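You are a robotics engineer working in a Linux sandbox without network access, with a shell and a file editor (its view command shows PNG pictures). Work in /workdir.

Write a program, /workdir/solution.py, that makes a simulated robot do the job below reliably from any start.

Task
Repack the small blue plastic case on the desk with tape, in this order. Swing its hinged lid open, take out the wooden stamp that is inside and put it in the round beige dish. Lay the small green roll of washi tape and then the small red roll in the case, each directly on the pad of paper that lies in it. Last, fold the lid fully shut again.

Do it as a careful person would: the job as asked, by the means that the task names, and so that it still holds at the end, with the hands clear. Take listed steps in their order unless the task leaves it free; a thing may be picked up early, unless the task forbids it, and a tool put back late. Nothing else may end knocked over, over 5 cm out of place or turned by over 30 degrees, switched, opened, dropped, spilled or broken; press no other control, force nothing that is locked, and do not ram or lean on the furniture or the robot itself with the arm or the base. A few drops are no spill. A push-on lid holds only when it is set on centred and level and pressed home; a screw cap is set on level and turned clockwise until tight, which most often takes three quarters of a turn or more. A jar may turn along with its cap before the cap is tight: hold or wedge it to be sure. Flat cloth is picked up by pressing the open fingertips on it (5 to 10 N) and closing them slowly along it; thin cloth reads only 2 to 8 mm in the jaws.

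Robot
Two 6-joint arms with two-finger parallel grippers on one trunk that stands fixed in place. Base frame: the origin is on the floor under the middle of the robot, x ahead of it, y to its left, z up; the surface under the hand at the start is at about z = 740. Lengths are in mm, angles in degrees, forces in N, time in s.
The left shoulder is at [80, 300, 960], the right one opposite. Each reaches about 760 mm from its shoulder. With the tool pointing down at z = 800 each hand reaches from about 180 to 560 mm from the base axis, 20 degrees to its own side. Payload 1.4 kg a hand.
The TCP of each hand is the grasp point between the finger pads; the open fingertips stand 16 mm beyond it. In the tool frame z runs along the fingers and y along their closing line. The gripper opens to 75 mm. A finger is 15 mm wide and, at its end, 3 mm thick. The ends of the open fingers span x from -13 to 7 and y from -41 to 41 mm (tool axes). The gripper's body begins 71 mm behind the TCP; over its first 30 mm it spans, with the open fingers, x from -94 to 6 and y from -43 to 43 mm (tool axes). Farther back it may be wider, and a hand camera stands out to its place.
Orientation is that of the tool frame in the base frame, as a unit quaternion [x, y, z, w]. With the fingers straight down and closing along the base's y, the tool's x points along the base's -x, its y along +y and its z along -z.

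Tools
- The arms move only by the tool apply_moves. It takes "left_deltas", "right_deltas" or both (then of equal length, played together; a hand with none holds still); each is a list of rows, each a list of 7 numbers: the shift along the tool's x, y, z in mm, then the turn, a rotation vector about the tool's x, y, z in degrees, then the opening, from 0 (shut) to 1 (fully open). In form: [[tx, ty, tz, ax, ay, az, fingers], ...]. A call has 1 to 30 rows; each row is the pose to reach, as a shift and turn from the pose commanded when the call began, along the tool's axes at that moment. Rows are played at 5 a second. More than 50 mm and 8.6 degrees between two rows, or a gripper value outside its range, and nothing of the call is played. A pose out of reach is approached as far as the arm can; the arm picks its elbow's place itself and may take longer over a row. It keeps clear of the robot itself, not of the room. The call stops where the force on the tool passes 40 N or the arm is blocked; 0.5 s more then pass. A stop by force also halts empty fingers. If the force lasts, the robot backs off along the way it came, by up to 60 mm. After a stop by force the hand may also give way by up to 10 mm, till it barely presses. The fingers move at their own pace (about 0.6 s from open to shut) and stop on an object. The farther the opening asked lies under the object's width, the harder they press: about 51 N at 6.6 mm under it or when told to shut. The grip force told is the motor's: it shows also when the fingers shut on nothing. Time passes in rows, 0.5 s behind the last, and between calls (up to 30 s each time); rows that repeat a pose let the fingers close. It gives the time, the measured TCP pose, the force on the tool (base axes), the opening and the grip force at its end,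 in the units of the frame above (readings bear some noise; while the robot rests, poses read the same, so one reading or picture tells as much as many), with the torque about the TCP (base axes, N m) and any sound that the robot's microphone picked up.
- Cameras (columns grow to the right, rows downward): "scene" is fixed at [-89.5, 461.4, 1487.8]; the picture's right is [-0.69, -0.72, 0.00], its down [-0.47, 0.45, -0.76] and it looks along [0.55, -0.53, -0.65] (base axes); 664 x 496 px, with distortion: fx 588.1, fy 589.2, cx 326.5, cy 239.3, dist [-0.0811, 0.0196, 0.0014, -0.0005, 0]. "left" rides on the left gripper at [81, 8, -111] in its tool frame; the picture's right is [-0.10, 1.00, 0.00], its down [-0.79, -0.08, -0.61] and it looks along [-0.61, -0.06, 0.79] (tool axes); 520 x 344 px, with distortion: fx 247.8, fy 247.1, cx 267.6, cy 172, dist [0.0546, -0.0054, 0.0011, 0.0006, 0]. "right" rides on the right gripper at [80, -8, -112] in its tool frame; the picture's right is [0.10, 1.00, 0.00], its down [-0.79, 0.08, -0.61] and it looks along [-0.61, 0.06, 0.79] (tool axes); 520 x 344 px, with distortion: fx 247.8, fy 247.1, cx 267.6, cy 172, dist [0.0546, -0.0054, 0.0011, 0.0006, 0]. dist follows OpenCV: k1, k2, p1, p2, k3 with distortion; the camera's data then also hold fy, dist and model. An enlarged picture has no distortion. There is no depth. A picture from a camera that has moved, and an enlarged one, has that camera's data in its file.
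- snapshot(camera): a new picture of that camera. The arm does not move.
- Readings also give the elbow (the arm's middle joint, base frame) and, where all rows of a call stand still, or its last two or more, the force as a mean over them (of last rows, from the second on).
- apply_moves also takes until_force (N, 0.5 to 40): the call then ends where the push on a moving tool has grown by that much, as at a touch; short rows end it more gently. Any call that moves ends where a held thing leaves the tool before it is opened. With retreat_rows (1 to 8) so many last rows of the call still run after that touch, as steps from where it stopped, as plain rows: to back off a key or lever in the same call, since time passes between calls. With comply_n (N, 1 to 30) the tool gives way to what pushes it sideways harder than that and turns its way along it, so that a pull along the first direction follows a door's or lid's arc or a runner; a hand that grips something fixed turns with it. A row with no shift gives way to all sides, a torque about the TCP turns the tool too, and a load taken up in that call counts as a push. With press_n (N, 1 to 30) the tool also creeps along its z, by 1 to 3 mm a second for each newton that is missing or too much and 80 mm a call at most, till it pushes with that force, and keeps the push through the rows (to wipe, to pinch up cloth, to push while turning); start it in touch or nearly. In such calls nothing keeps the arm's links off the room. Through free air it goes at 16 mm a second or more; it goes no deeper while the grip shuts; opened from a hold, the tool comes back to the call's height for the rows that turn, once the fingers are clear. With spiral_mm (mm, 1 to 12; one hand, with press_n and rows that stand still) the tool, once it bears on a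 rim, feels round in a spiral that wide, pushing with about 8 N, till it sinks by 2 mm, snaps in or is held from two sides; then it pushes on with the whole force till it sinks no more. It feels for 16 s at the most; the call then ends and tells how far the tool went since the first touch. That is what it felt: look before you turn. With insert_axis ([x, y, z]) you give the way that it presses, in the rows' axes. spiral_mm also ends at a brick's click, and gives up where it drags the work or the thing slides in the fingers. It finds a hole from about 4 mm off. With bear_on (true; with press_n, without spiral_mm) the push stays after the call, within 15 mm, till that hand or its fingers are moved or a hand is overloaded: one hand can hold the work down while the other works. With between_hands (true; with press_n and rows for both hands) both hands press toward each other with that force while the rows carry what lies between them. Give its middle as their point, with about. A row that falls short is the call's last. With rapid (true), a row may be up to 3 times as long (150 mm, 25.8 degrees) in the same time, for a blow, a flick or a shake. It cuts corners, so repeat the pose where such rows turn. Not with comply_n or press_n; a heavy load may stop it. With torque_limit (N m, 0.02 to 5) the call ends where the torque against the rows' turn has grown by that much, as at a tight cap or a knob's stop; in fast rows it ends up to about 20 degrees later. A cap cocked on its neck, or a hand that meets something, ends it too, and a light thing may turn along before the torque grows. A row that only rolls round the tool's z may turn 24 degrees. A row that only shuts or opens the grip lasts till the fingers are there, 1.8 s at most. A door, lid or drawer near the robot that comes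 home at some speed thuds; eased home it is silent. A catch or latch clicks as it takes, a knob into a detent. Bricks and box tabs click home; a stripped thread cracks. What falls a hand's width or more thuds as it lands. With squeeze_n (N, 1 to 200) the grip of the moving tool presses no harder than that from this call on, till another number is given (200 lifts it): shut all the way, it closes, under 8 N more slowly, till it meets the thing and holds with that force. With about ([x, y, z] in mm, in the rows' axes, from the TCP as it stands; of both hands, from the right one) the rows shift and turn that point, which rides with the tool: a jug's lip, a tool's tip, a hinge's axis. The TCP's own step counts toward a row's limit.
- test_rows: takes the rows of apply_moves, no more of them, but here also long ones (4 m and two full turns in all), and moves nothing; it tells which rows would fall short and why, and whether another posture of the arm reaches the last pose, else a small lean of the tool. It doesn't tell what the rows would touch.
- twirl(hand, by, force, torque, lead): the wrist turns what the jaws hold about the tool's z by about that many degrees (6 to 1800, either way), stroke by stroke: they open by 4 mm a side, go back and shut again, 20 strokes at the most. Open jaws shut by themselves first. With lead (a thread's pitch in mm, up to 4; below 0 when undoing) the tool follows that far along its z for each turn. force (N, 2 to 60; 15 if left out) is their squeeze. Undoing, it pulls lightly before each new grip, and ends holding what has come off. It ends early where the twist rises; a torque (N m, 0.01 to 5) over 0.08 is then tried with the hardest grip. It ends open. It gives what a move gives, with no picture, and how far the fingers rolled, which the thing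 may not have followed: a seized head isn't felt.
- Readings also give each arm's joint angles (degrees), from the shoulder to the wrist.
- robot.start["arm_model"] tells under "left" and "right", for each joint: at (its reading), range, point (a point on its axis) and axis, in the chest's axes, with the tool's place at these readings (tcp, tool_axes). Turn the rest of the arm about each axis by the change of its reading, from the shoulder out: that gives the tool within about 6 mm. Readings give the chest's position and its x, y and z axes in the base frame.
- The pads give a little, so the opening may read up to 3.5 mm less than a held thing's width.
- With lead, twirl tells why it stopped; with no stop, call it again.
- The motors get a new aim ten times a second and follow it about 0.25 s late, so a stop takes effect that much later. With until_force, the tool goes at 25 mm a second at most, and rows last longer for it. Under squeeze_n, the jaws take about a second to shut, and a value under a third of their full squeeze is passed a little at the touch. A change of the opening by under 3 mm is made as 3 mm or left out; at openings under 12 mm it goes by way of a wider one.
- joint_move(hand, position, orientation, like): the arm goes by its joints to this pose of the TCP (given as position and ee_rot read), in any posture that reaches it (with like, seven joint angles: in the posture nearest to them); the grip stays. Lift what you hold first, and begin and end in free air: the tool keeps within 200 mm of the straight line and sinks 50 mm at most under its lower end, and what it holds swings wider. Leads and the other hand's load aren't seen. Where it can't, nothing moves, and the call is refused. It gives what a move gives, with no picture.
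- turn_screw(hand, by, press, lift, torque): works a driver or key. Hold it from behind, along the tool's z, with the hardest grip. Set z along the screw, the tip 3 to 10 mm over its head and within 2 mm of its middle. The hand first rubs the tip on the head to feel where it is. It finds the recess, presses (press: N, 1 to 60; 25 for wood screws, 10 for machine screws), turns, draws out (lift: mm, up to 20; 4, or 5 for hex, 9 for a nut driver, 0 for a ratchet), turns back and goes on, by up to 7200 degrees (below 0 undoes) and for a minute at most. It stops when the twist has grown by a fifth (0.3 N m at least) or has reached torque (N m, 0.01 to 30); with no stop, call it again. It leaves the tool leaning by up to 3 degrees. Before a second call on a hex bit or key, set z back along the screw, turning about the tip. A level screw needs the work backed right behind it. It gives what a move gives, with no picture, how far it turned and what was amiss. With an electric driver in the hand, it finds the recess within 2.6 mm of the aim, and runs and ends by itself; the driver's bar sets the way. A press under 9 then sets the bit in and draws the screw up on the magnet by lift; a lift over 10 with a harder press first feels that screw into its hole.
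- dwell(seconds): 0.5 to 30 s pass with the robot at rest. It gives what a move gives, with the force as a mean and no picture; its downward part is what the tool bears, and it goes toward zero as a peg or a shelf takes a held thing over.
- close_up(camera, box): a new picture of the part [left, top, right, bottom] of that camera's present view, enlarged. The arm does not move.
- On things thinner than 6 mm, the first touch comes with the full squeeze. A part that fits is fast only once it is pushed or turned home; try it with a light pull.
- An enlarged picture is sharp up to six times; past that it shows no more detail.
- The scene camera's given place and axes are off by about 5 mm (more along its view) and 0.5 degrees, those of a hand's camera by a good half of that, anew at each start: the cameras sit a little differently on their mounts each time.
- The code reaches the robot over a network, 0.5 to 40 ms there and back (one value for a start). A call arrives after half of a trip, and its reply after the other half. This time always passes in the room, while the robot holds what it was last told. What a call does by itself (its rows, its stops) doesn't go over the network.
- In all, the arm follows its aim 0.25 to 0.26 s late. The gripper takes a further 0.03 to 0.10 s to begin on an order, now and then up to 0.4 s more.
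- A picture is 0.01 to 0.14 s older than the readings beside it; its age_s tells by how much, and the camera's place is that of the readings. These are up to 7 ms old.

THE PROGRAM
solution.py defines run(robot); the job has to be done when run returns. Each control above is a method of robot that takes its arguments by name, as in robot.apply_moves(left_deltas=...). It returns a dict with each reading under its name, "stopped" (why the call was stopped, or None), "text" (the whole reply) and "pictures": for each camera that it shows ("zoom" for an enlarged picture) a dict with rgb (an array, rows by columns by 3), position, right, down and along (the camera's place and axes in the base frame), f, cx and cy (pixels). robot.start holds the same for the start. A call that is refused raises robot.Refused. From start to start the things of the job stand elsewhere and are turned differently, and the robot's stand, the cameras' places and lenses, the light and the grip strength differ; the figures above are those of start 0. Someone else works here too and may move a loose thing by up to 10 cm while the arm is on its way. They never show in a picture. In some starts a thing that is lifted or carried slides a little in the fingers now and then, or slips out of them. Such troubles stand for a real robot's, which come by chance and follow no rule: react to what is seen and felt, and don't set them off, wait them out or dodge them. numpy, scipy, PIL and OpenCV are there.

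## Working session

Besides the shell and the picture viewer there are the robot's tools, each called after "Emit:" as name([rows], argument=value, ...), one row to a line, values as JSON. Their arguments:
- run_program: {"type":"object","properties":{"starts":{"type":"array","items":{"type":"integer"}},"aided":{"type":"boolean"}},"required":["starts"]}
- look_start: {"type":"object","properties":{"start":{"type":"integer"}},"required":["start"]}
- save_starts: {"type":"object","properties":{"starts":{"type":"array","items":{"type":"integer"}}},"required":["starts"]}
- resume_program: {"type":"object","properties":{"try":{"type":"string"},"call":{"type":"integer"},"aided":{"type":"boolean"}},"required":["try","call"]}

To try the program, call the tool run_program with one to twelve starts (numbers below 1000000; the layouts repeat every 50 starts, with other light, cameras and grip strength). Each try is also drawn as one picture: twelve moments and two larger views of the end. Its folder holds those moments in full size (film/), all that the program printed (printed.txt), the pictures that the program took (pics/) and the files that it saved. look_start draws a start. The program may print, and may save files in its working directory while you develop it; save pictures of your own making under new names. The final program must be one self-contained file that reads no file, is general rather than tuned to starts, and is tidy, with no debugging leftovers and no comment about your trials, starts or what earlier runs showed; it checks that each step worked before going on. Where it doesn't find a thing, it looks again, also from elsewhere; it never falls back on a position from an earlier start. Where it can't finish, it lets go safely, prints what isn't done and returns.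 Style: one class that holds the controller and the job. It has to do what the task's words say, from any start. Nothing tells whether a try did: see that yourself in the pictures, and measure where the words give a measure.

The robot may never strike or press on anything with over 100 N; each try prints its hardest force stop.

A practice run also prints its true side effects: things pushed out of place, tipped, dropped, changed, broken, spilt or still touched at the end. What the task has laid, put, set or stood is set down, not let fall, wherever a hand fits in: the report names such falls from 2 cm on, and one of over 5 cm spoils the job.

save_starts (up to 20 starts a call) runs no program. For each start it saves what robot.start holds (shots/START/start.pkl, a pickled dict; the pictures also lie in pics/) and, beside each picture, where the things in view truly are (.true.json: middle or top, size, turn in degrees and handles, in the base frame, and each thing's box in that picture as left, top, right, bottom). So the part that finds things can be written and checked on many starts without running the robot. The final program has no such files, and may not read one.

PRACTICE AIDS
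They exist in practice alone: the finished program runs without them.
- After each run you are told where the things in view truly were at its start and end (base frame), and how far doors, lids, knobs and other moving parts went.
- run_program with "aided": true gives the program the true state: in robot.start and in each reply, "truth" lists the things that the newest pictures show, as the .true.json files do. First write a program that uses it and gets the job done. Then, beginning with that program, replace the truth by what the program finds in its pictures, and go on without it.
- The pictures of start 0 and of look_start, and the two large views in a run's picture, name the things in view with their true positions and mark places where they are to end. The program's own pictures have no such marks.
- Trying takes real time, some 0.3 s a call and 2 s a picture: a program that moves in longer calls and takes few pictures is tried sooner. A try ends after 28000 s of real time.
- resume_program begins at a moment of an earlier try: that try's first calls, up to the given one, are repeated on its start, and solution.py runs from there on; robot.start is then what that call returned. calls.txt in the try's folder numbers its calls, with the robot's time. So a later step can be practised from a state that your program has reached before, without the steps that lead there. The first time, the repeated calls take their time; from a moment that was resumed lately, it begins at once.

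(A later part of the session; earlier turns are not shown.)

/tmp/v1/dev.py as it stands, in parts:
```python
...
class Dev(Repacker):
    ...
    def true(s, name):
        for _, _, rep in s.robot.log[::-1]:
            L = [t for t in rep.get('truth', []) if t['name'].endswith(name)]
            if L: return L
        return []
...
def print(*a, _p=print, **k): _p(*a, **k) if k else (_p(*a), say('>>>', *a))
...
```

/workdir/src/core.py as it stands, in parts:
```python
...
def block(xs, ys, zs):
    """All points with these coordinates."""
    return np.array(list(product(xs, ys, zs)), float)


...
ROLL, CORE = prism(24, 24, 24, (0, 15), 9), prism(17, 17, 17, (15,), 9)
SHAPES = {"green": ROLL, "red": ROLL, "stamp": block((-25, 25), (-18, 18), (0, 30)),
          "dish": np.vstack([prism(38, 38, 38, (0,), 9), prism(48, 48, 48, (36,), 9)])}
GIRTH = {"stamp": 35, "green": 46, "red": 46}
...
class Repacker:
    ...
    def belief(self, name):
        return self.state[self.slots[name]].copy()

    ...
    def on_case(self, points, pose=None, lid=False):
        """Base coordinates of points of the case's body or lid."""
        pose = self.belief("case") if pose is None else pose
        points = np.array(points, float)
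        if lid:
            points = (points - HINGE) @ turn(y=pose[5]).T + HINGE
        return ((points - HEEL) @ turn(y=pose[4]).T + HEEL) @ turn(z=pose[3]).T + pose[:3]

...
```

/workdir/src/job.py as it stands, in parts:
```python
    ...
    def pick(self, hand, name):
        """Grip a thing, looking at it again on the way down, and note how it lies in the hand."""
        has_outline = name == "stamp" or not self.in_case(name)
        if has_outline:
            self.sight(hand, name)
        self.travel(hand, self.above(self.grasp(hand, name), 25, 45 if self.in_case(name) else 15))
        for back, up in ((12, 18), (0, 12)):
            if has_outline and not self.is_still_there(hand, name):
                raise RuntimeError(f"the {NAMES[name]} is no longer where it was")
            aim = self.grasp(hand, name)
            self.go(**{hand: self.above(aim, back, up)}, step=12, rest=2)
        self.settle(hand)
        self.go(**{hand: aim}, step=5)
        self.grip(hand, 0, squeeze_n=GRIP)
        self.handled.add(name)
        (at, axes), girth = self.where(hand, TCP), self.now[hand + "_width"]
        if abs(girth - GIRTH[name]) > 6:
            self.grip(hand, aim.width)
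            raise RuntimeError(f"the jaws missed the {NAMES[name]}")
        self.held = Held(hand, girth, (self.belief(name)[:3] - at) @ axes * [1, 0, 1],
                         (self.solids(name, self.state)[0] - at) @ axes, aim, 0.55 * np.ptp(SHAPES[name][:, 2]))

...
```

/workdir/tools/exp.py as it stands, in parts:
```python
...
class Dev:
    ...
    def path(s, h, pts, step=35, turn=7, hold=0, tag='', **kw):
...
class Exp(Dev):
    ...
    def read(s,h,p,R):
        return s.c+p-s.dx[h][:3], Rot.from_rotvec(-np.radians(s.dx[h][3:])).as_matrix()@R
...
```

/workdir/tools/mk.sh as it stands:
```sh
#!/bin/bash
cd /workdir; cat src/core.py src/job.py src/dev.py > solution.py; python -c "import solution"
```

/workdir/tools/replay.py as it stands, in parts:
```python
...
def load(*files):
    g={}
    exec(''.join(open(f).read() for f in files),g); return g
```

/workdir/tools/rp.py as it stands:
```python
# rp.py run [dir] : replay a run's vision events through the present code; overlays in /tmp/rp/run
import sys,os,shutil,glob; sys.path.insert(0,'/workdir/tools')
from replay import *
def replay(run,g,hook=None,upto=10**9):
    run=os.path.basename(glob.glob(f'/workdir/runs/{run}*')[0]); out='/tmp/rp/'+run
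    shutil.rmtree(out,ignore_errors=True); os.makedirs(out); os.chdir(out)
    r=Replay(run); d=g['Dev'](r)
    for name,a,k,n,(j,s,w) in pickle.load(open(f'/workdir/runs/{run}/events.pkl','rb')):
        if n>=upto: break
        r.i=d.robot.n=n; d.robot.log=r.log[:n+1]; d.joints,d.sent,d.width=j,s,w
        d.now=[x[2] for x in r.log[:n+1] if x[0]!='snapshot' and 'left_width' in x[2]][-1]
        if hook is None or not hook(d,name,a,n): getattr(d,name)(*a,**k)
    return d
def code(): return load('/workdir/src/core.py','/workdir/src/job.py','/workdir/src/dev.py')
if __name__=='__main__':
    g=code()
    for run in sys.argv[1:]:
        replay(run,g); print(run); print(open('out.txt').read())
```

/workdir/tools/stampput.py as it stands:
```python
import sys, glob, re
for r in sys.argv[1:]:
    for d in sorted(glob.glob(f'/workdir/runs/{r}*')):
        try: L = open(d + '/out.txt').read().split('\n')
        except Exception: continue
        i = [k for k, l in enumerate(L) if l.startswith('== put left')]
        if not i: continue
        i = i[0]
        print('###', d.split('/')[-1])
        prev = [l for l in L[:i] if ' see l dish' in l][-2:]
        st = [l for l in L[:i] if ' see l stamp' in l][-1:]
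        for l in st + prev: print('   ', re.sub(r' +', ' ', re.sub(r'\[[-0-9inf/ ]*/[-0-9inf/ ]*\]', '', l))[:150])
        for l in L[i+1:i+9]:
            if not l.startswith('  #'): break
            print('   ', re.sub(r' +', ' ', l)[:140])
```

Emit:
run_program(starts=[59,62,66,67,68,69,70,71], aided=true)

```text
start 59: the program ran to its end; ended at 322 s after 165 calls; force stops 0; side effects: none; picture: runs/047_start59/film.png
truly, at the start (base frame, mm): autumn leaves project case lid middle [459.0, 70.0, 798.0], turned to -0.0 degrees (shut 0.0, open 170.0); rubber stamp middle [460.0, 70.0, 771.0], turned -180.0 degrees; sorting dish middle [397.0, 280.0, 758.0], turned -35.0 degrees; washi tape middle [510.0, -100.0, 747.0], turned 38.0 degrees; paper pad middle [460.0, 70.0, 750.0], turned -90.0 degrees; washi tape middle [416.0, -107.0, 747.0], turned -38.0 degrees; class card middle [400.0, -330.0, 741.0], turned -180.0 degrees; sequin packet middle [536.0, 485.0, 875.0], turned 179.0 degrees; sequin packet middle [532.0, 487.0, 846.0], turned 180.0 degrees; sequin packet middle [536.0, 486.0, 817.0], turned 178.0 degrees; basket middle [535.0, 490.0, 802.0], turned -90.0 degrees; sequin packet middle [531.0, 493.0, 788.0], turned -179.0 degrees; stapler arm middle [635.0, 339.0, 781.0], turned to -0.0 degrees (shut 0.0, open 9.0); coloured pencil middle [648.0, 214.0, 910.0], turned -176.0 degrees; project case middle [460.0, 70.0, 768.0], turned -90.0 degrees; coloured pencil middle [646.0, 198.0, 910.0], turned -117.0 degrees
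truly, at the end (base frame, mm): autumn leaves project case lid middle [451.0, 75.0, 798.0], turned to -0.0 degrees (shut 0.0, open 170.0); rubber stamp middle [392.0, 279.0, 760.0], turned -177.0 degrees; sorting dish middle [398.0, 280.0, 758.0], turned -36.0 degrees; washi tape middle [437.0, 97.0, 763.0], turned 63.0 degrees; paper pad middle [463.0, 76.0, 750.0], turned -87.0 degrees; washi tape middle [477.0, 55.0, 763.0], turned -77.0 degrees; sequin packet middle [536.0, 485.0, 875.0], turned 179.0 degrees; sequin packet middle [532.0, 487.0, 846.0], turned 180.0 degrees; class card middle [400.0, -330.0, 741.0], turned -180.0 degrees; sequin packet middle [536.0, 486.0, 817.0], turned 178.0 degrees; basket middle [535.0, 490.0, 802.0], turned -90.0 degrees; sequin packet middle [531.0, 493.0, 788.0], turned -179.0 degrees; sequin packet middle [532.0, 489.0, 759.0], turned -178.0 degrees; gel pen middle [655.0, -109.0, 979.0], turned -31.0 degrees; gel pen middle [670.0, -218.0, 1006.0], turned 180.0 degrees; gel pen middle [667.0, -140.0, 1006.0], turned -177.0 degrees
truly, parts that move: autumn leaves project case lid turns from 0 (shut) to 170 (open) degrees: -0 at the start, -0 to 106.2 on the way, -0 at the end; stapler arm turns from 0 (shut) to 9 (open) degrees: -0 at the start, -0 to -0 on the way, -0 at the end
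Trying to lay the green roll in the case: the green roll is no longer where it was
The case is repacked and shut.

start 62: the program ran to its end; ended at 331 s after 169 calls; force stops 0; side effects: none; picture: runs/047_start62/film.png
truly, at the start (base frame, mm): autumn leaves project case lid middle [459.0, 70.0, 798.0], turned to -0.0 degrees (shut 0.0, open 170.0); rubber stamp middle [460.0, 70.0, 771.0], turned -180.0 degrees; sorting dish middle [510.0, 279.0, 758.0], turned 161.0 degrees; washi tape middle [440.0, -172.0, 747.0], turned -99.0 degrees; paper pad middle [460.0, 70.0, 750.0], turned -90.0 degrees; washi tape middle [522.0, -296.0, 747.0], turned -87.0 degrees; class card middle [400.0, -330.0, 741.0], turned -180.0 degrees; sequin packet middle [536.0, 485.0, 875.0], turned 179.0 degrees; sequin packet middle [532.0, 487.0, 846.0], turned 180.0 degrees; sequin packet middle [536.0, 486.0, 817.0], turned 178.0 degrees; basket middle [535.0, 490.0, 802.0], turned -90.0 degrees; sequin packet middle [531.0, 493.0, 788.0], turned -179.0 degrees; stapler arm middle [635.0, 339.0, 781.0], turned to -0.0 degrees (shut 0.0, open 9.0); sequin packet middle [532.0, 489.0, 759.0], turned -178.0 degrees; coloured pencil middle [648.0, 214.0, 910.0], turned -176.0 degrees; coloured pencil middle [646.0, 198.0, 910.0], turned -117.0 degrees
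truly, at the end (base frame, mm): autumn leaves project case lid middle [456.0, 68.0, 798.0], turned to -0.0 degrees (shut 0.0, open 170.0); rubber stamp middle [513.0, 283.0, 760.0], turned -178.0 degrees; sorting dish middle [512.0, 279.0, 758.0], turned 161.0 degrees; washi tape middle [441.0, 90.0, 763.0], turned -102.0 degrees; paper pad middle [468.0, 69.0, 750.0], turned -92.0 degrees; washi tape middle [478.0, 45.0, 763.0], turned -94.0 degrees; sequin packet middle [536.0, 485.0, 875.0], turned 179.0 degrees; class card middle [400.0, -330.0, 741.0], turned -180.0 degrees; sequin packet middle [532.0, 487.0, 846.0], turned 180.0 degrees; sequin packet middle [536.0, 486.0, 817.0], turned 178.0 degrees; basket middle [535.0, 490.0, 802.0], turned -90.0 degrees; sequin packet middle [531.0, 493.0, 788.0], turned -179.0 degrees; sequin packet middle [532.0, 489.0, 759.0], turned -178.0 degrees; gel pen middle [655.0, -109.0, 979.0], turned -31.0 degrees; gel pen middle [670.0, -218.0, 1006.0], turned 180.0 degrees; coloured pencil middle [648.0, 214.0, 910.0], turned -176.0 degrees
truly, parts that move: autumn leaves project case lid turns from 0 (shut) to 170 (open) degrees: -0 at the start, -0 to 104.5 on the way, -0 at the end; stapler arm turns from 0 (shut) to 9 (open) degrees: -0 at the start, -0 to -0 on the way, -0 at the end
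The case is repacked and shut.

start 66: the program ran to its end; ended at 315 s after 159 calls; force stops 0; side effects: none; picture: runs/047_start66/film.png
truly, at the start (base frame, mm): autumn leaves project case lid middle [459.0, -30.0, 798.0], turned to -0.0 degrees (shut 0.0, open 170.0); rubber stamp middle [460.0, -30.0, 771.0], turned -180.0 degrees; sorting dish middle [476.0, 162.0, 758.0], turned 40.0 degrees; washi tape middle [412.0, -244.0, 747.0], turned 83.0 degrees; paper pad middle [460.0, -30.0, 750.0], turned -90.0 degrees; washi tape middle [445.0, -324.0, 747.0], turned -167.0 degrees; sequin packet middle [536.0, 385.0, 875.0], turned 179.0 degrees; sequin packet middle [532.0, 387.0, 846.0], turned 180.0 degrees; sequin packet middle [536.0, 386.0, 817.0], turned 178.0 degrees; sequin packet middle [531.0, 393.0, 788.0], turned -179.0 degrees; basket middle [535.0, 390.0, 802.0], turned -90.0 degrees; class card middle [400.0, -430.0, 741.0], turned -180.0 degrees; sequin packet middle [532.0, 389.0, 759.0], turned -178.0 degrees; stapler arm middle [635.0, 239.0, 781.0], turned to -0.0 degrees (shut 0.0, open 9.0); stapler middle [635.0, 240.0, 756.0], turned -100.0 degrees; gel pen middle [655.0, -209.0, 979.0], turned -31.0 degrees
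truly, at the end (base frame, mm): autumn leaves project case lid middle [454.0, -29.0, 798.0], turned to -0.0 degrees (shut 0.0, open 170.0); rubber stamp middle [472.0, 168.0, 760.0], turned 161.0 degrees; sorting dish middle [476.0, 164.0, 758.0], turned 40.0 degrees; washi tape middle [437.0, -5.0, 763.0], turned 91.0 degrees; paper pad middle [466.0, -27.0, 750.0], turned -89.0 degrees; washi tape middle [478.0, -51.0, 763.0], turned -171.0 degrees; sequin packet middle [536.0, 385.0, 875.0], turned 179.0 degrees; sequin packet middle [532.0, 387.0, 846.0], turned 180.0 degrees; class card middle [404.0, -430.0, 741.0], turned -177.0 degrees; sequin packet middle [536.0, 386.0, 817.0], turned 178.0 degrees; basket middle [535.0, 390.0, 802.0], turned -90.0 degrees; sequin packet middle [531.0, 393.0, 788.0], turned -179.0 degrees; sequin packet middle [532.0, 389.0, 759.0], turned -178.0 degrees; coloured pencil middle [648.0, 114.0, 910.0], turned -176.0 degrees; stapler arm middle [635.0, 239.0, 781.0], turned to -0.0 degrees (shut 0.0, open 9.0); gel pen middle [655.0, -209.0, 979.0], turned -31.0 degrees
truly, parts that move: autumn leaves project case lid turns from 0 (shut) to 170 (open) degrees: -0 at the start, -0 to 106.4 on the way, -0 at the end; stapler arm turns from 0 (shut) to 9 (open) degrees: -0 at the start, -0 to -0 on the way, -0 at the end
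The case is repacked and shut.

start 67: the program ran to its end; ended at 313 s after 154 calls; force stops 0; side effects: none; picture: runs/047_start67/film.png
truly, at the start (base frame, mm): autumn leaves project case lid middle [459.0, -30.0, 798.0], turned to -0.0 degrees (shut 0.0, open 170.0); rubber stamp middle [460.0, -30.0, 771.0], turned -180.0 degrees; sorting dish middle [427.0, 137.0, 758.0], turned -139.0 degrees; washi tape middle [484.0, -169.0, 747.0], turned -113.0 degrees; paper pad middle [460.0, -30.0, 750.0], turned -90.0 degrees; washi tape middle [541.0, -400.0, 747.0], turned 125.0 degrees; sequin packet middle [536.0, 385.0, 875.0], turned 179.0 degrees; sequin packet middle [532.0, 387.0, 846.0], turned 180.0 degrees; sequin packet middle [536.0, 386.0, 817.0], turned 178.0 degrees; sequin packet middle [531.0, 393.0, 788.0], turned -179.0 degrees; basket middle [535.0, 390.0, 802.0], turned -90.0 degrees; class card middle [400.0, -430.0, 741.0], turned -180.0 degrees; sequin packet middle [532.0, 389.0, 759.0], turned -178.0 degrees; stapler arm middle [635.0, 239.0, 781.0], turned to -0.0 degrees (shut 0.0, open 9.0); stapler middle [635.0, 240.0, 756.0], turned -100.0 degrees; gel pen middle [655.0, -209.0, 979.0], turned -31.0 degrees
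truly, at the end (base frame, mm): autumn leaves project case lid middle [450.0, -33.0, 798.0], turned to -0.0 degrees (shut 0.0, open 170.0); rubber stamp middle [422.0, 138.0, 760.0], turned 161.0 degrees; sorting dish middle [428.0, 136.0, 758.0], turned -139.0 degrees; washi tape middle [436.0, -11.0, 763.0], turned -167.0 degrees; paper pad middle [462.0, -33.0, 750.0], turned -88.0 degrees; washi tape middle [476.0, -56.0, 763.0], turned 126.0 degrees; sequin packet middle [536.0, 385.0, 875.0], turned 179.0 degrees; sequin packet middle [532.0, 387.0, 846.0], turned 180.0 degrees; class card middle [400.0, -430.0, 741.0], turned -180.0 degrees; sequin packet middle [536.0, 386.0, 817.0], turned 178.0 degrees; basket middle [535.0, 390.0, 802.0], turned -90.0 degrees; gel pen middle [655.0, -209.0, 979.0], turned -31.0 degrees; coloured pencil middle [648.0, 114.0, 910.0], turned -176.0 degrees; stapler arm middle [635.0, 239.0, 781.0], turned to -0.0 degrees (shut 0.0, open 9.0); gel pen middle [670.0, -318.0, 1006.0], turned 180.0 degrees; gel pen middle [667.0, -240.0, 1006.0], turned -177.0 degrees
truly, parts that move: autumn leaves project case lid turns from 0 (shut) to 170 (open) degrees: -0 at the start, -0 to 105.8 on the way, -0 at the end; stapler arm turns from 0 (shut) to 9 (open) degrees: -0 at the start, -0 to -0 on the way, -0 at the end
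The case is repacked and shut.

start 68: the program ran to its end; ended at 325 s after 171 calls; force stops 0; side effects: none; picture: runs/047_start68/film.png
truly, at the start (base frame, mm): autumn leaves project case lid middle [459.0, 70.0, 798.0], turned to -0.0 degrees (shut 0.0, open 170.0); rubber stamp middle [460.0, 70.0, 771.0], turned -180.0 degrees; sorting dish middle [485.0, 274.0, 758.0], turned 81.0 degrees; washi tape middle [433.0, -56.0, 747.0], turned -54.0 degrees; paper pad middle [460.0, 70.0, 750.0], turned -90.0 degrees; washi tape middle [555.0, -144.0, 747.0], turned 126.0 degrees; class card middle [400.0, -330.0, 741.0], turned -180.0 degrees; sequin packet middle [536.0, 485.0, 875.0], turned 179.0 degrees; sequin packet middle [532.0, 487.0, 846.0], turned 180.0 degrees; sequin packet middle [536.0, 486.0, 817.0], turned 178.0 degrees; basket middle [535.0, 490.0, 802.0], turned -90.0 degrees; sequin packet middle [531.0, 493.0, 788.0], turned -179.0 degrees; stapler arm middle [635.0, 339.0, 781.0], turned to -0.0 degrees (shut 0.0, open 9.0); sequin packet middle [532.0, 489.0, 759.0], turned -178.0 degrees; project case middle [460.0, 70.0, 768.0], turned -90.0 degrees; stapler middle [635.0, 340.0, 756.0], turned -100.0 degrees
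truly, at the end (base frame, mm): autumn leaves project case lid middle [453.0, 68.0, 798.0], turned to -0.0 degrees (shut 0.0, open 170.0); rubber stamp middle [486.0, 273.0, 760.0], turned 180.0 degrees; sorting dish middle [486.0, 274.0, 758.0], turned 81.0 degrees; washi tape middle [444.0, 90.0, 763.0], turned -116.0 degrees; paper pad middle [465.0, 68.0, 750.0], turned -92.0 degrees; washi tape middle [476.0, 44.0, 763.0], turned 100.0 degrees; sequin packet middle [536.0, 485.0, 875.0], turned 179.0 degrees; sequin packet middle [532.0, 487.0, 846.0], turned 180.0 degrees; class card middle [400.0, -330.0, 741.0], turned -180.0 degrees; sequin packet middle [536.0, 486.0, 817.0], turned 178.0 degrees; basket middle [535.0, 490.0, 802.0], turned -90.0 degrees; sequin packet middle [531.0, 493.0, 788.0], turned -179.0 degrees; sequin packet middle [532.0, 489.0, 759.0], turned -178.0 degrees; coloured pencil middle [648.0, 214.0, 910.0], turned -176.0 degrees; stapler arm middle [635.0, 339.0, 781.0], turned to -0.0 degrees (shut 0.0, open 9.0); coloured pencil middle [646.0, 198.0, 910.0], turned -117.0 degrees
truly, parts that move: autumn leaves project case lid turns from 0 (shut) to 170 (open) degrees: -0 at the start, -0 to 106.2 on the way, -0 at the end; stapler arm turns from 0 (shut) to 9 (open) degrees: -0 at the start, -0 to -0 on the way, -0 at the end
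The case is repacked and shut.

start 69: the program ran to its end; ended at 321 s after 162 calls; force stops 0; side effects: none; picture: runs/047_start69/film.png
truly, at the start (base frame, mm): autumn leaves project case lid middle [509.0, 20.0, 798.0], turned to -0.0 degrees (shut 0.0, open 170.0); rubber stamp middle [510.0, 20.0, 771.0], turned -180.0 degrees; sorting dish middle [478.0, 200.0, 758.0], turned 101.0 degrees; washi tape middle [470.0, -187.0, 747.0], turned -57.0 degrees; paper pad middle [510.0, 20.0, 750.0], turned -90.0 degrees; washi tape middle [618.0, -183.0, 747.0], turned -28.0 degrees; class card middle [450.0, -380.0, 741.0], turned -180.0 degrees; sequin packet middle [586.0, 435.0, 875.0], turned 179.0 degrees; sequin packet middle [582.0, 437.0, 846.0], turned 180.0 degrees; sequin packet middle [586.0, 436.0, 817.0], turned 178.0 degrees; sequin packet middle [581.0, 443.0, 788.0], turned -179.0 degrees; basket middle [585.0, 440.0, 802.0], turned -90.0 degrees; sequin packet middle [582.0, 439.0, 759.0], turned -178.0 degrees; stapler arm middle [685.0, 289.0, 781.0], turned to -0.0 degrees (shut 0.0, open 9.0); stapler middle [685.0, 290.0, 756.0], turned -100.0 degrees; project case middle [510.0, 20.0, 768.0], turned -90.0 degrees
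truly, at the end (base frame, mm): autumn leaves project case lid middle [476.0, 22.0, 798.0], turned to -0.0 degrees (shut 0.0, open 170.0); rubber stamp middle [478.0, 203.0, 760.0], turned 172.0 degrees; sorting dish middle [483.0, 199.0, 758.0], turned 102.0 degrees; washi tape middle [461.0, 45.0, 763.0], turned -58.0 degrees; paper pad middle [488.0, 22.0, 750.0], turned -92.0 degrees; washi tape middle [501.0, -2.0, 763.0], turned -36.0 degrees; sequin packet middle [586.0, 435.0, 875.0], turned 179.0 degrees; sequin packet middle [582.0, 437.0, 846.0], turned 180.0 degrees; class card middle [450.0, -380.0, 741.0], turned -180.0 degrees; basket middle [585.0, 440.0, 802.0], turned -90.0 degrees; coloured pencil middle [698.0, 164.0, 910.0], turned -176.0 degrees; stapler arm middle [685.0, 289.0, 781.0], turned to -0.0 degrees (shut 0.0, open 9.0); gel pen middle [705.0, -159.0, 979.0], turned -31.0 degrees; coloured pencil middle [696.0, 148.0, 910.0], turned -117.0 degrees; gel pen middle [717.0, -190.0, 1006.0], turned -177.0 degrees; gel pen middle [720.0, -268.0, 1006.0], turned 180.0 degrees
truly, parts that move: autumn leaves project case lid turns from 0 (shut) to 170 (open) degrees: -0 at the start, -0 to 104.9 on the way, -0 at the end; stapler arm turns from 0 (shut) to 9 (open) degrees: -0 at the start, -0 to -0 on the way, -0 at the end
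Trying to lay the green roll in the case: the green roll is no longer where it was
The case is repacked and shut.

start 70: the program ran to its end; ended at 339 s after 172 calls; force stops 0; side effects: none; picture: runs/047_start70/film.png
truly, at the start (base frame, mm): autumn leaves project case lid middle [509.0, 20.0, 798.0], turned to -0.0 degrees (shut 0.0, open 170.0); rubber stamp middle [510.0, 20.0, 771.0], turned -180.0 degrees; sorting dish middle [427.0, 200.0, 758.0], turned -31.0 degrees; washi tape middle [449.0, -121.0, 747.0], turned -13.0 degrees; paper pad middle [510.0, 20.0, 750.0], turned -90.0 degrees; washi tape middle [621.0, -308.0, 747.0], turned -163.0 degrees; class card middle [450.0, -380.0, 741.0], turned -180.0 degrees; sequin packet middle [586.0, 435.0, 875.0], turned 179.0 degrees; sequin packet middle [582.0, 437.0, 846.0], turned 180.0 degrees; sequin packet middle [586.0, 436.0, 817.0], turned 178.0 degrees; sequin packet middle [581.0, 443.0, 788.0], turned -179.0 degrees; basket middle [585.0, 440.0, 802.0], turned -90.0 degrees; sequin packet middle [582.0, 439.0, 759.0], turned -178.0 degrees; stapler arm middle [685.0, 289.0, 781.0], turned to -0.0 degrees (shut 0.0, open 9.0); stapler middle [685.0, 290.0, 756.0], turned -100.0 degrees; project case middle [510.0, 20.0, 768.0], turned -90.0 degrees
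truly, at the end (base frame, mm): autumn leaves project case lid middle [481.0, 22.0, 798.0], turned to -0.0 degrees (shut 0.0, open 170.0); rubber stamp middle [422.0, 202.0, 760.0], turned 160.0 degrees; sorting dish middle [428.0, 200.0, 758.0], turned -31.0 degrees; washi tape middle [467.0, 44.0, 763.0], turned -44.0 degrees; paper pad middle [493.0, 23.0, 750.0], turned -91.0 degrees; washi tape middle [506.0, -2.0, 763.0], turned -168.0 degrees; sequin packet middle [586.0, 435.0, 875.0], turned 179.0 degrees; sequin packet middle [582.0, 437.0, 846.0], turned 180.0 degrees; class card middle [450.0, -380.0, 741.0], turned -180.0 degrees; basket middle [585.0, 440.0, 802.0], turned -90.0 degrees; coloured pencil middle [698.0, 164.0, 910.0], turned -176.0 degrees; stapler arm middle [685.0, 289.0, 781.0], turned to -0.0 degrees (shut 0.0, open 9.0); gel pen middle [705.0, -159.0, 979.0], turned -31.0 degrees; coloured pencil middle [696.0, 148.0, 910.0], turned -117.0 degrees; gel pen middle [717.0, -190.0, 1006.0], turned -177.0 degrees; gel pen middle [720.0, -268.0, 1006.0], turned 180.0 degrees
truly, parts that move: autumn leaves project case lid turns from 0 (shut) to 170 (open) degrees: -0 at the start, -0 to 106.4 on the way, -0 at the end; stapler arm turns from 0 (shut) to 9 (open) degrees: -0 at the start, -0 to -0 on the way, -0 at the end
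Trying to put the stamp in the dish: the stamp is no longer where it was
Trying to lay the red roll in the case: the red roll is no longer where it was
The case is repacked and shut.

start 71: the program ran to its end; ended at 338 s after 167 calls; force stops 0; side effects: none; picture: runs/047_start71/film.png
truly, at the start (base frame, mm): autumn leaves project case lid middle [459.0, -30.0, 798.0], turned to -0.0 degrees (shut 0.0, open 170.0); rubber stamp middle [460.0, -30.0, 771.0], turned -180.0 degrees; sorting dish middle [445.0, 192.0, 758.0], turned 19.0 degrees; washi tape middle [410.0, -317.0, 747.0], turned 44.0 degrees; paper pad middle [460.0, -30.0, 750.0], turned -90.0 degrees; washi tape middle [535.0, -160.0, 747.0], turned -89.0 degrees; sequin packet middle [536.0, 385.0, 875.0], turned 179.0 degrees; sequin packet middle [532.0, 387.0, 846.0], turned 180.0 degrees; sequin packet middle [536.0, 386.0, 817.0], turned 178.0 degrees; sequin packet middle [531.0, 393.0, 788.0], turned -179.0 degrees; basket middle [535.0, 390.0, 802.0], turned -90.0 degrees; class card middle [400.0, -430.0, 741.0], turned -180.0 degrees; sequin packet middle [532.0, 389.0, 759.0], turned -178.0 degrees; stapler arm middle [635.0, 239.0, 781.0], turned to -0.0 degrees (shut 0.0, open 9.0); stapler middle [635.0, 240.0, 756.0], turned -100.0 degrees; gel pen middle [655.0, -209.0, 979.0], turned -31.0 degrees
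truly, at the end (base frame, mm): autumn leaves project case lid middle [453.0, -28.0, 798.0], turned to -0.0 degrees (shut 0.0, open 170.0); rubber stamp middle [440.0, 195.0, 760.0], turned 173.0 degrees; sorting dish middle [445.0, 193.0, 758.0], turned 19.0 degrees; washi tape middle [437.0, -6.0, 763.0], turned 74.0 degrees; paper pad middle [464.0, -28.0, 750.0], turned -87.0 degrees; washi tape middle [481.0, -51.0, 763.0], turned -166.0 degrees; sequin packet middle [536.0, 385.0, 875.0], turned 179.0 degrees; class card middle [400.0, -430.0, 741.0], turned 180.0 degrees; sequin packet middle [532.0, 387.0, 846.0], turned 180.0 degrees; sequin packet middle [536.0, 386.0, 817.0], turned 178.0 degrees; basket middle [535.0, 390.0, 802.0], turned -90.0 degrees; sequin packet middle [531.0, 393.0, 788.0], turned -179.0 degrees; gel pen middle [655.0, -209.0, 979.0], turned -31.0 degrees; gel pen middle [670.0, -318.0, 1006.0], turned 180.0 degrees; gel pen middle [667.0, -240.0, 1006.0], turned -177.0 degrees; sequin packet middle [532.0, 389.0, 759.0], turned -178.0 degrees
truly, parts that move: autumn leaves project case lid turns from 0 (shut) to 170 (open) degrees: -0 at the start, -0 to 106.3 on the way, -0 at the end; stapler arm turns from 0 (shut) to 9 (open) degrees: -0 at the start, -0 to -0 on the way, -0 at the end
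Trying to put the stamp in the dish: the stamp is no longer where it was
The case is repacked and shut.
```

```bash
cd /workdir && for s in 59 69 70 71; do echo "## $s"; grep -v "^  #" runs/047_start$s/out.txt | grep -B4 -A7 "no longer" | sed -E 's/ +/ /g; s/\[ /[/g' | grep -v "^==" | cut -c1-210; done; python tools/stampput.py 047 | grep -B1 "w 47" | grep "w 35" 
```

```text
## 59
#103 see r green ok 0.91>0.92 [47/48 46/47 47/48 47/48 47/47 47/47] [516. -117.1 740. 0. ] d [6. -17.1 -0. ] yaw 38.0 tilt 0
#105 see r green ok 0.86>0.83 [-inf/0 -inf/0 4/5 4/5 25/25 25/25] [580.3 -95.1 740. -0. ] d [7.3 -20.1 -0. ] yaw 42.0 tilt 0
>>> Trying to lay the green roll in the case: the green roll is no longer where it was
#109 see r green ok 0.89>0.90 [29/29 29/29 29/29 29/29 29/29 29/29] [580.3 -94.8 740. -0. ] d [7.3 -19.8 -0. ] yaw 42.0 tilt 0
#111 see r green ok 0.93>0.90 [33/33 33/33 33/33 33/33 33/33 33/33] [579.3 -95.1 740. -0. ] d [6.3 -20.1 -0. ] yaw 42.0 tilt 0
#113 see r green ok 0.90>0.91 [33/34 33/34 33/34 33/34 38/38 38/38] [579. -96.9 740. 0. ] d [6. -21.9 -0. ] yaw 42.0 tilt 0
## 69
#97 see r green ok 0.81>0.84 [-inf/0 -inf/0 33/34 33/34 35/36 35/36] [479.7 -189.9 740. 0. ] d [9.7 -2.9 -0. ] yaw -57.0 tilt 0
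#99 see r green ok 0.70>0.75 [-inf/0 -inf/0 -inf/0 -inf/0 21/21 21/21] [546.8 -151.8 740. 0. ] d [13.8 -3.8 -0. ] yaw -57.0 tilt 0
>>> Trying to lay the green roll in the case: the green roll is no longer where it was
#103 see r green ok 0.91>0.91 [45/45 45/45 45/45 45/45 46/46 46/46] [545.6 -152.6 740. 0. ] d [12.6 -4.6 -0. ] yaw -57.0 tilt 0
#105 see r green ok 0.87>0.87 [41/41 41/41 41/41 41/41 41/41 41/41] [546.4 -152.4 740. 0. ] d [13.4 -4.4 -0. ] yaw -57.0 tilt 0
#107 see r green ok 0.87>0.89 [48/48 48/48 48/48 48/48 48/48 48/48] [546.6 -152. 740. 0. ] d [13.6 -4. -0. ] yaw -57.0 tilt 0
## 70
#75 see l case ok 0.98>0.99 [187/187 187/187 187/187 187/187 187/187 187/187 187/187 187/187 187/187 187/187 109/109 187/187 187/187] [478.1 26.6 740. -0.9 0. 90.7] dpiv [-3.9 4.4 -0. ] dtab [-2.2 4.3 -0. ] lid
#76 see l stamp ok 0.89>0.86 [16/16 17/17 15/16 15/15 16/16 16/16] [516. 25.7 755.9 -5.8] d [-7. 5.7 -0.1] yaw 179.0 tilt 0
#78 see l stamp ok 0.90>0.90 [22/23 22/23 23/26 23/26 34/34 35/35] [533.6 27. 755.7 -0.7] d [10.6 7. -0.3] yaw 179.0 tilt 0
>>> Trying to put the stamp in the dish: the stamp is no longer where it was
#82 see l case ok 0.95>0.81 [187/188 187/188 187/188 187/188 187/188 187/188 187/187 188/188 188/188 188/188 107/107 187/187 188/188] [478.1 26.7 740. -0.9 0. 90.7] dpiv [-3.9 4.5 0. ] dtab [-2.2 4.5 0. ] lid 8
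#83 see l stamp ok 0.90>0.89 [4/4 5/5 5/5 5/5 17/17 17/17] [521.8 23.8 755.6 -5.3] d [-1.2 3.8 -0.4] yaw 179.0 tilt 0
#85 see l stamp ok 0.92>0.88 [37/38 37/38 26/27 26/28 36/36 36/36] [522.3 24.2 755.4 -1.2] d [-0.7 4.2 -0.6] yaw 179.0 tilt 0
--
#125 see r red ok 0.91>0.93 [-inf/0 -inf/0 35/35 35/35 35/35 35/35] [620.4 -310.1 740. 0. ] d [-0.6 -2.1 -0. ] yaw -163.0 tilt 0
#127 see r red ok 0.87>0.95 [-inf/0 -inf/0 -inf/0 -inf/0 48/48 48/48] [610.8 -385.3 740. 0. ] d [-2.2 -2.3 0. ] yaw -162.0 tilt 0
>>> Trying to lay the red roll in the case: the red roll is no longer where it was
#131 see r red ok 0.94>0.95 [30/31 30/31 30/31 30/31 31/31 31/31] [610.6 -385.9 740. 0. ] d [-2.4 -2.9 0. ] yaw -162.0 tilt 0
#133 see r red ok 0.91>0.90 [37/37 37/37 37/37 37/37 37/37 37/37] [610.4 -385.7 740. 0. ] d [-2.6 -2.7 0. ] yaw -162.0 tilt 0
#135 see r red ok 0.89>0.91 [38/39 39/40 38/39 38/39 41/41 41/41] [610.3 -384.6 740. 0. ] d [-2.7 -1.6 0. ] yaw -162.0 tilt 0
## 71
#76 see l case ok 0.92>0.82 [204/205 204/205 204/205 204/205 204/205 204/205 206/206 206/206 206/206 206/206 143/149 206/206 206/206] [459.6 -53.2 740. -0.5 -0. 90.3] dpiv [5.6 -29.9 0. ] dtab [7.2 -29.9 0. ] l
#77 see l stamp ok 0.89>0.86 [17/18 17/18 17/17 17/17 17/17 17/17] [496.9 -51.7 755.9 -4.6] d [1.9 -26.7 -0.1] yaw -177.0 tilt 0
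#79 see l stamp ok 0.90>0.89 [23/24 23/24 22/25 22/25 33/33 33/33] [514.2 -50.7 755.7 -0.2] d [19.2 -25.7 -0.3] yaw -177.0 tilt 0
>>> Trying to put the stamp in the dish: the stamp is no longer where it was
#83 see l case ok 0.93>0.84 [205/205 205/205 205/205 205/205 205/205 205/205 207/207 206/207 207/207 207/207 120/120 206/207 207/207] [460. -53.2 740.1 -0.6 -0. 90.3] dpiv [6. -29.9 0.1] dtab [7.8 -29.9 0. ] li
#84 see l stamp ok 0.89>0.88 [5/5 6/6 5/5 6/6 15/15 15/15] [503.6 -54.4 755.5 -1.7] d [8.6 -29.4 -0.5] yaw -177.0 tilt 0
#86 see l stamp ok 0.90>0.90 [29/31 34/35 29/31 29/31 31/31 31/31] [503.8 -53.6 755.6 -1.4] d [8.8 -28.6 -0.4] yaw -177.0 tilt 0
     #95 179.4 l tcp [413.1 269.1 767.9] err [-1. -1.1 0.7] defl 12 F [-2.4, 0.9, 5.6] w 35.5 15.2
     #103 192.0 l tcp [511.9 276.4 774. ] err [1.8 2. 6.2] defl 18 F [-2.6, 0.3, 5.1] w 35.7 15.6
     #92 177.3 l tcp [480.5 167.2 770.6] err [-2.6 0.5 1.2] defl 13 F [-1.9, 0.4, 4.3] w 35.4 16.8
     #88 170.4 l tcp [426.9 132.4 768.1] err [-2.4 -0.3 1.3] defl 11 F [-1.8, 1.4, 4.0] w 35.6 15.2
     #98 181.7 l tcp [482.7 271.8 772.3] err [ 1.3 -1.2 2.6] defl 15 F [-0.7, 0.4, 3.9] w 35.7 14.7
     #89 174.5 l tcp [495.1 199.6 776.4] err [ 3.5 -0.2 6.3] defl 19 F [-3.5, 2.6, 5.3] w 35.6 14.2
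     #97 186.1 l tcp [417.3 204.8 769.2] err [-3.5 1.4 -0.6] defl 10 F [-2.8, -0.3, 4.6] w 35.6 15.6
     #101 193.7 l tcp [458.7 169.2 770.5] err [-1.4 1.3 0.8] defl 12 F [-1.1, 0.9, 5.1] w 35.6 15.0
```

```bash
cd /workdir && python - <<'EOF'
import cv2, numpy as np
T=[]
for f in ['047_start70/v076','047_start70/v078','047_start70/v085','047_start70/v087','047_start71/v077','047_start71/v079','047_start71/v086','047_start71/v088']:
    import glob
    im=cv2.imread(glob.glob('runs/'+f+'*')[0])
    m=((im[...,0]>200)&(im[...,2]>200)&(im[...,1]<90))|((im[...,0]<80)&(im[...,1]>220)&(im[...,2]>220))
    ys,xs=np.nonzero(m); cx,cy=int(np.median(xs)),int(np.median(ys))
    im=cv2.copyMakeBorder(im,100,100,100,100,0)
    c=cv2.resize(im[cy:cy+200,cx:cx+200],None,fx=2.3,fy=2.3,interpolation=cv2.INTER_CUBIC); cv2.putText(c,f,(5,20),0,.6,(0,0,255),2); T.append(c)
cv2.imwrite('view/s.jpg',np.vstack([np.hstack(T[:4]),np.hstack(T[4:])]))
EOF
```

```text
numpy/_core/fromnumeric.py:3860: RuntimeWarning: Mean of empty slice.
  return _methods._mean(a, axis=axis, dtype=dtype,
numpy/_core/_methods.py:144: RuntimeWarning: invalid value encountered in scalar divide
  ret = ret.dtype.type(ret / rcount)
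Traceback (most recent call last):
  File "<stdin>", line 7, in <module>
ValueError: cannot convert float NaN to integer
```

View /workdir/view/s.jpg

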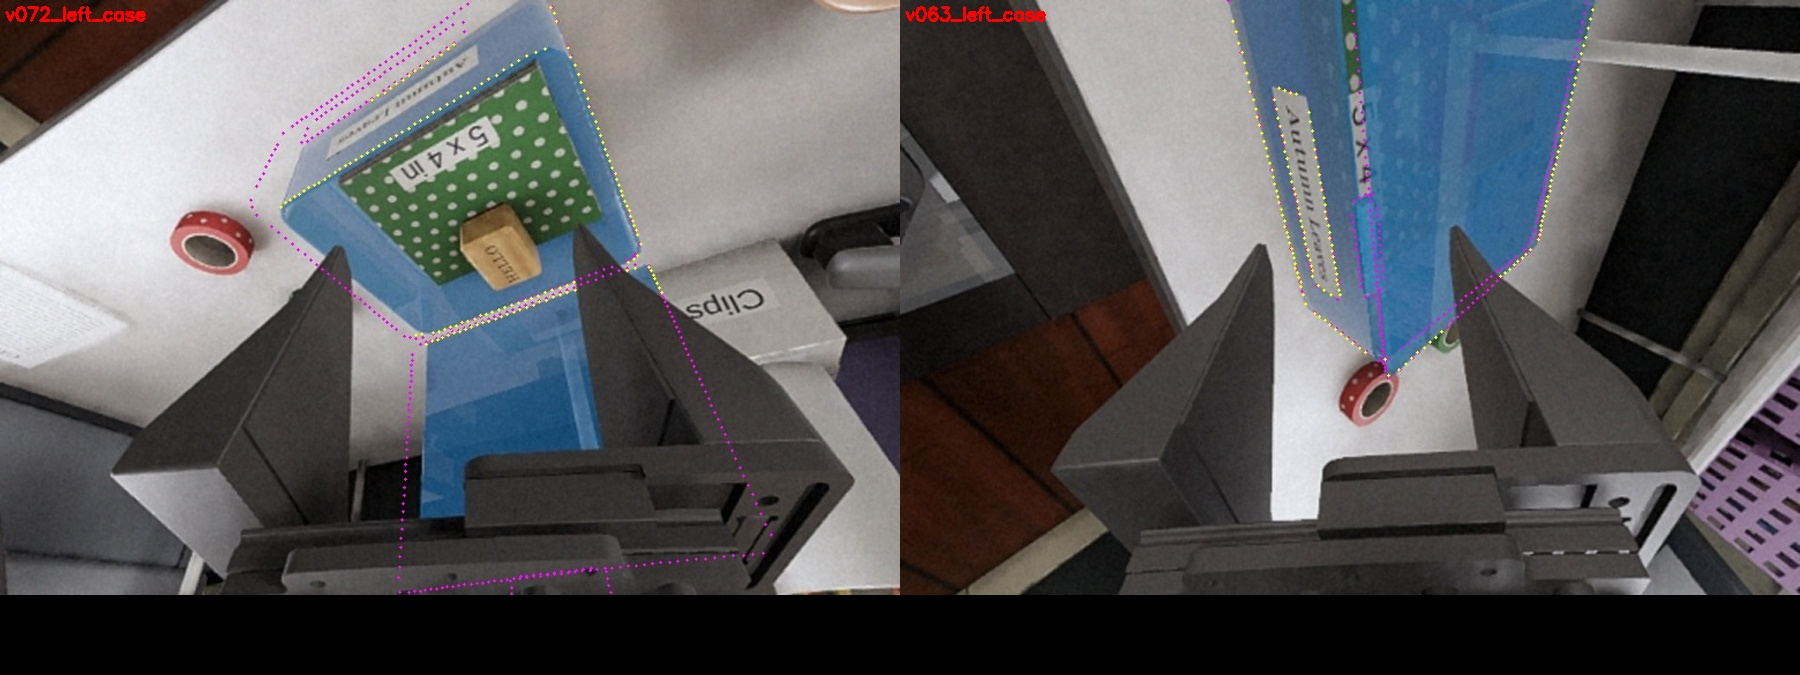

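```bash
cd /workdir && python - <<'EOF'
import cv2, numpy as np, glob
T=[]
for f in ['047_start70/v076','047_start70/v078','047_start70/v085','047_start70/v087','047_start71/v077','047_start71/v079','047_start71/v086','047_start71/v088']:
    im=cv2.imread(glob.glob('runs/'+f+'*')[0])
    h=cv2.cvtColor(im,cv2.COLOR_BGR2HSV); m=((h[...,0]>12)&(h[...,0]<28)&(h[...,1]>90)&(h[...,2]>110)).astype(np.uint8); m[:,:250]=0; m[:,560:]=0; m[330:]=0
    n,_,st,c=cv2.connectedComponentsWithStats(m); cx,cy=c[1+np.argmax(st[1:,4])].astype(int)
    im=cv2.copyMakeBorder(im,100,100,100,100,0)
    c=cv2.resize(im[cy:cy+200,cx:cx+200],None,fx=2.3,fy=2.3,interpolation=cv2.INTER_CUBIC); cv2.putText(c,f,(5,20),0,.6,(0,0,255),2); T.append(c)
cv2.imwrite('view/s.jpg',np.vstack([np.hstack(T[:4]),np.hstack(T[4:])]))
EOF
```

```text
(no output)
```

View /workdir/view/s.jpg

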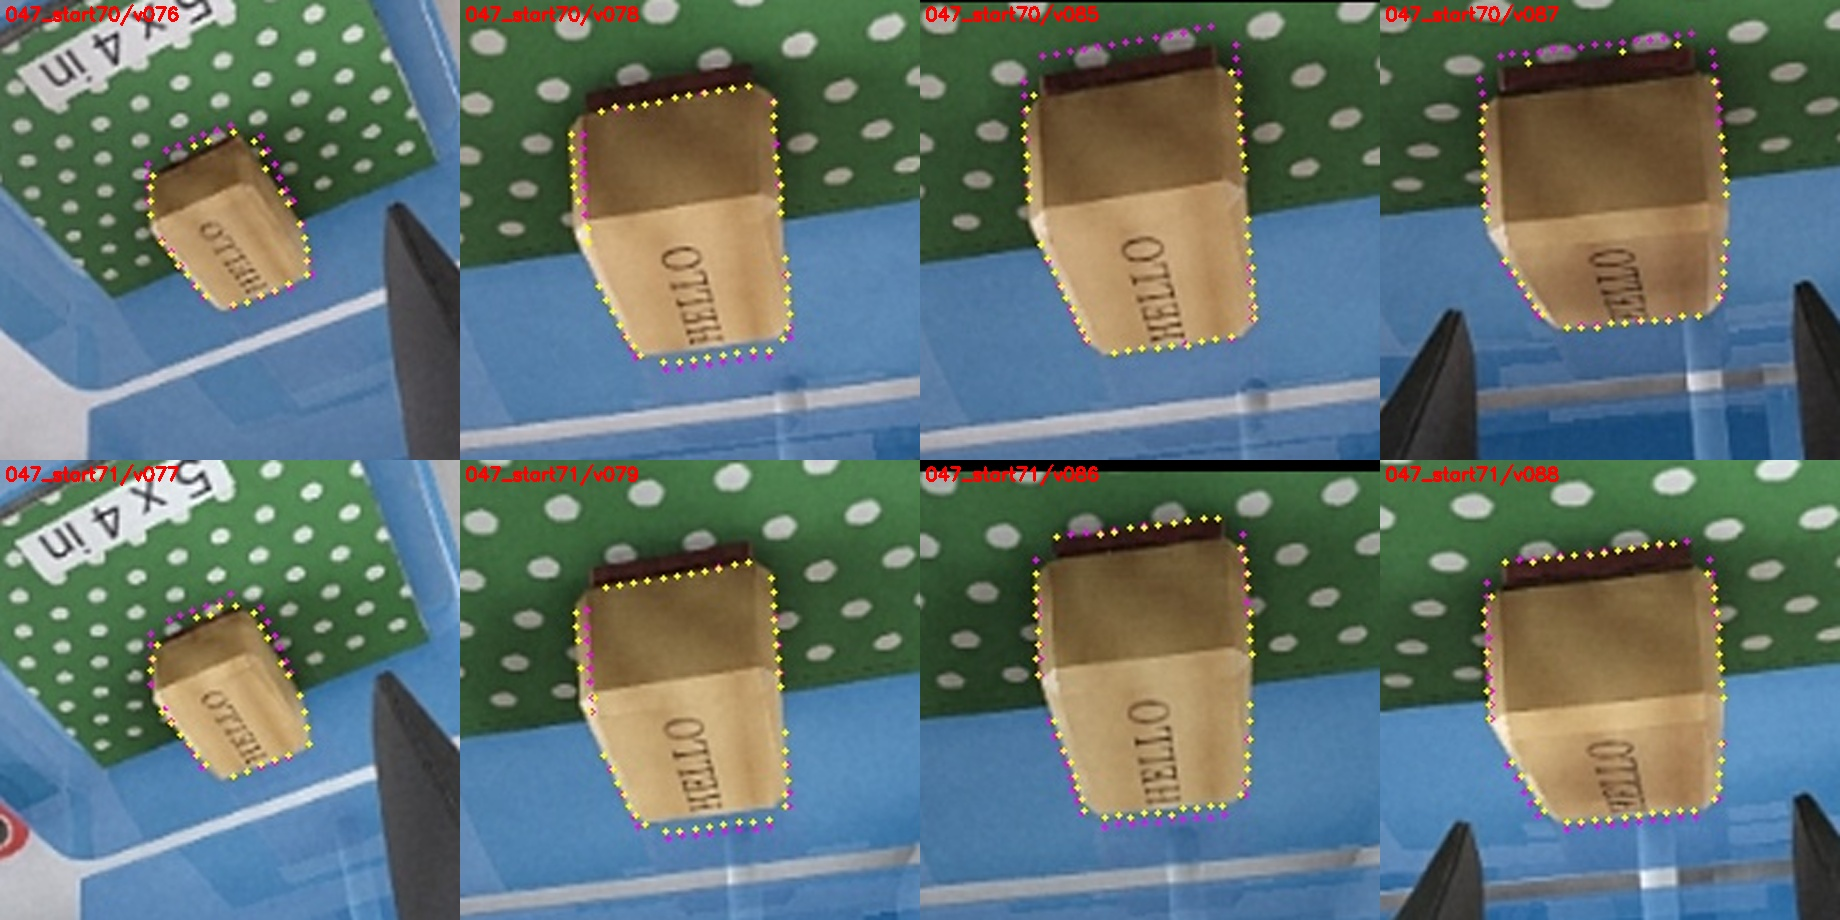

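```bash
cd /workdir && cat > /tmp/t3.py <<'EOF'
import sys,os,glob,time,copy,pickle; sys.path.insert(0,'/workdir/tools')
os.environ['OMP_NUM_THREADS']='1'; os.environ['OPENBLAS_NUM_THREADS']='1'
import rp, numpy as np, cv2
cv2.setNumThreads(1)
from multiprocessing import Pool
V=[(0,0),(4,2),(4,3),(5,3),(6,2),(6,3),(6,4),(7,3),(8,3)]
def shape(g,z0,c):
    b=g['block']
    if not c: return b((-25,25),(-18,18),(z0,30))
    return np.vstack([b((-25,25),(c-18,18-c),(z0+c,30-c)),b((c-25,25-c),(-18,18),(z0+c,30-c)),b((c-25,25-c),(c-18,18-c),(z0,30))])
class Stop(Exception): pass
def one(run):
    g=rp.code(); ev=pickle.load(open(f'/workdir/runs/{run}/events.pkl','rb')); res={}
    def hook(d,name,a,n):
        if name=='adopt' and a[0]=='stamp':
            keep=copy.deepcopy((d.state,d.cover,d.known,d.seen_at)); log=d.robot.r.log
            t=d.true('case lid')[0]; dc=d.on_case(g['HINGE'])-t['pivot']
            todo=[e for e in ev if e[3]>=n and e[1][0]=='stamp' and e[0]=='adopt' or e[3]>=n and e[0]=='see' and e[1][1]=='stamp'][:4]
            for v in V:
                g['SHAPES']['stamp']=shape(g,*v); d.state,d.cover,d.known,d.seen_at=copy.deepcopy(keep); out=[]
                for nm,aa,k,m,(j,s,w) in copy.deepcopy(todo):
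                    d.robot.r.i=d.robot.n=m; d.robot.log=log[:m+1]; d.joints,d.sent,d.width=j,s,w
                    getattr(d,nm)(*aa,**k)
                    if nm=='see':
                        T=d.true('rubber stamp')[0]; dc=d.on_case(g['HINGE'])-t['pivot']
                        out.append([max(float(x.split('/')[1]) for x in d.merits or ['0/0']),*(d.belief('stamp')[:2]-T['centre'][:2]-dc[:2]),(d.belief('stamp')[3]-T['yaw']+90)%180-90])
                res[v]=out
            raise Stop
    try: rp.replay(run,g,hook)
    except Stop: pass
    return res
runs=[os.path.basename(r) for p in sys.argv[1:] for r in sorted(glob.glob(f'/workdir/runs/{p}*'))]
with Pool(2) as P: R=P.map(one,runs,1)
np.set_printoptions(precision=1,suppress=True,linewidth=200)
for v in V:
    A=np.array([r[v] for r in R if len(r.get(v,[]))==3]); print(v,len(A),'hits',A[:,:,0].mean(0),'dx',A[:,:,1].mean(0),'sd',A[:,:,1].std(0),'dy sd',A[:,:,2].std(0),'yaw',A[:,:,3].mean(0),A[:,:,3].std(0))
EOF
timeout 570 python /tmp/t3.py 047
```

```text
(0, 0) 8 hits [19.4 36.9 34.4] dx [1.4 4.6 5.4] sd [3.6 4.8 4.5] dy sd [1.2 1.6 1.3] yaw [-4.  -1.9 -1.6] [1.7 1.7 1.6]
(4, 2) 8 hits [26.  42.4 36.2] dx [-1.6  0.5  0.4] sd [1.2 3.7 3.9] dy sd [1.  1.8 1.8] yaw [-2.1 -0.7 -0.5] [1.2 1.6 1.6]
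(4, 3) 8 hits [25.4 45.1 37.8] dx [-2.7 -1.4 -1. ] sd [0.4 0.6 0.7] dy sd [1.4 2.1 2. ] yaw [-1.3 -0.8 -0.7] [1.3 1.4 1.3]
(5, 3) 8 hits [24.  46.4 41.2] dx [-3.2 -2.2 -1.7] sd [0.3 0.4 0.7] dy sd [1.5 2.1 2. ] yaw [-1.5 -0.9 -0.8] [1.2 1.3 1.3]
(6, 2) 8 hits [25.5 47.2 42.5] dx [-3.  -1.4 -0.9] sd [1.1 0.8 0.8] dy sd [1.1 1.9 1.9] yaw [-2.2 -1.1 -0.9] [1.2 1.3 1.3]
(6, 3) 8 hits [22.6 46.  41. ] dx [-3.8 -3.6 -3.1] sd [0.3 0.4 0.7] dy sd [1.5 2.2 2.1] yaw [-1.6 -1.  -0.9] [1.2 1.4 1.4]
(6, 4) 8 hits [18.4 39.5 37.4] dx [-4.4 -5.8 -5.5] sd [1.2 1.8 1.5] dy sd [1.6 2.6 2.4] yaw [-1.1 -1.  -0.9] [1.4 1.3 1.3]
(7, 3) 8 hits [21.2 42.1 38.4] dx [-4.2 -4.6 -4.5] sd [0.4 0.7 0.8] dy sd [1.4 2.2 2.1] yaw [-1.9 -1.1 -1. ] [1.3 1.3 1.3]
(8, 3) 8 hits [20.1 38.1 35.2] dx [-4.7 -5.2 -5.4] sd [0.6 0.8 0.8] dy sd [1.5 2.2 2.1] yaw [-1.9 -1.1 -0.9] [1.4 1.4 1.4]
```

```bash
cd /workdir && python - <<'EOF'
p='src/core.py'; s=open(p).read()
s=s.replace('''SHAPES = {"green": ROLL, "red": ROLL, "stamp": block((-25, 25), (-18, 18), (0, 30)),
''','''WOOD = np.vstack([block((-22.5, 22.5), (-15.5, 15.5), (7.5, 27.5)) + sign * chamfer
                  for chamfer in 2.5 * np.eye(3) for sign in (1, -1)])
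SHAPES = {"green": ROLL, "red": ROLL, "stamp": WOOD,
''')
open(p,'w').write(s)
p='src/job.py'; s=open(p).read()
s=s.replace("0.55 * np.ptp(SHAPES[name][:, 2]))","0.55 * SHAPES[name][:, 2].max())")
open(p,'w').write(s)
EOF
tools/mk.sh; awk 'length>120' src/core.py src/job.py; grep -n "0.55" src/job.py
```

```text
384:                         (self.solids(name, self.state)[0] - at) @ axes, aim, 0.55 * SHAPES[name][:, 2].max())
```

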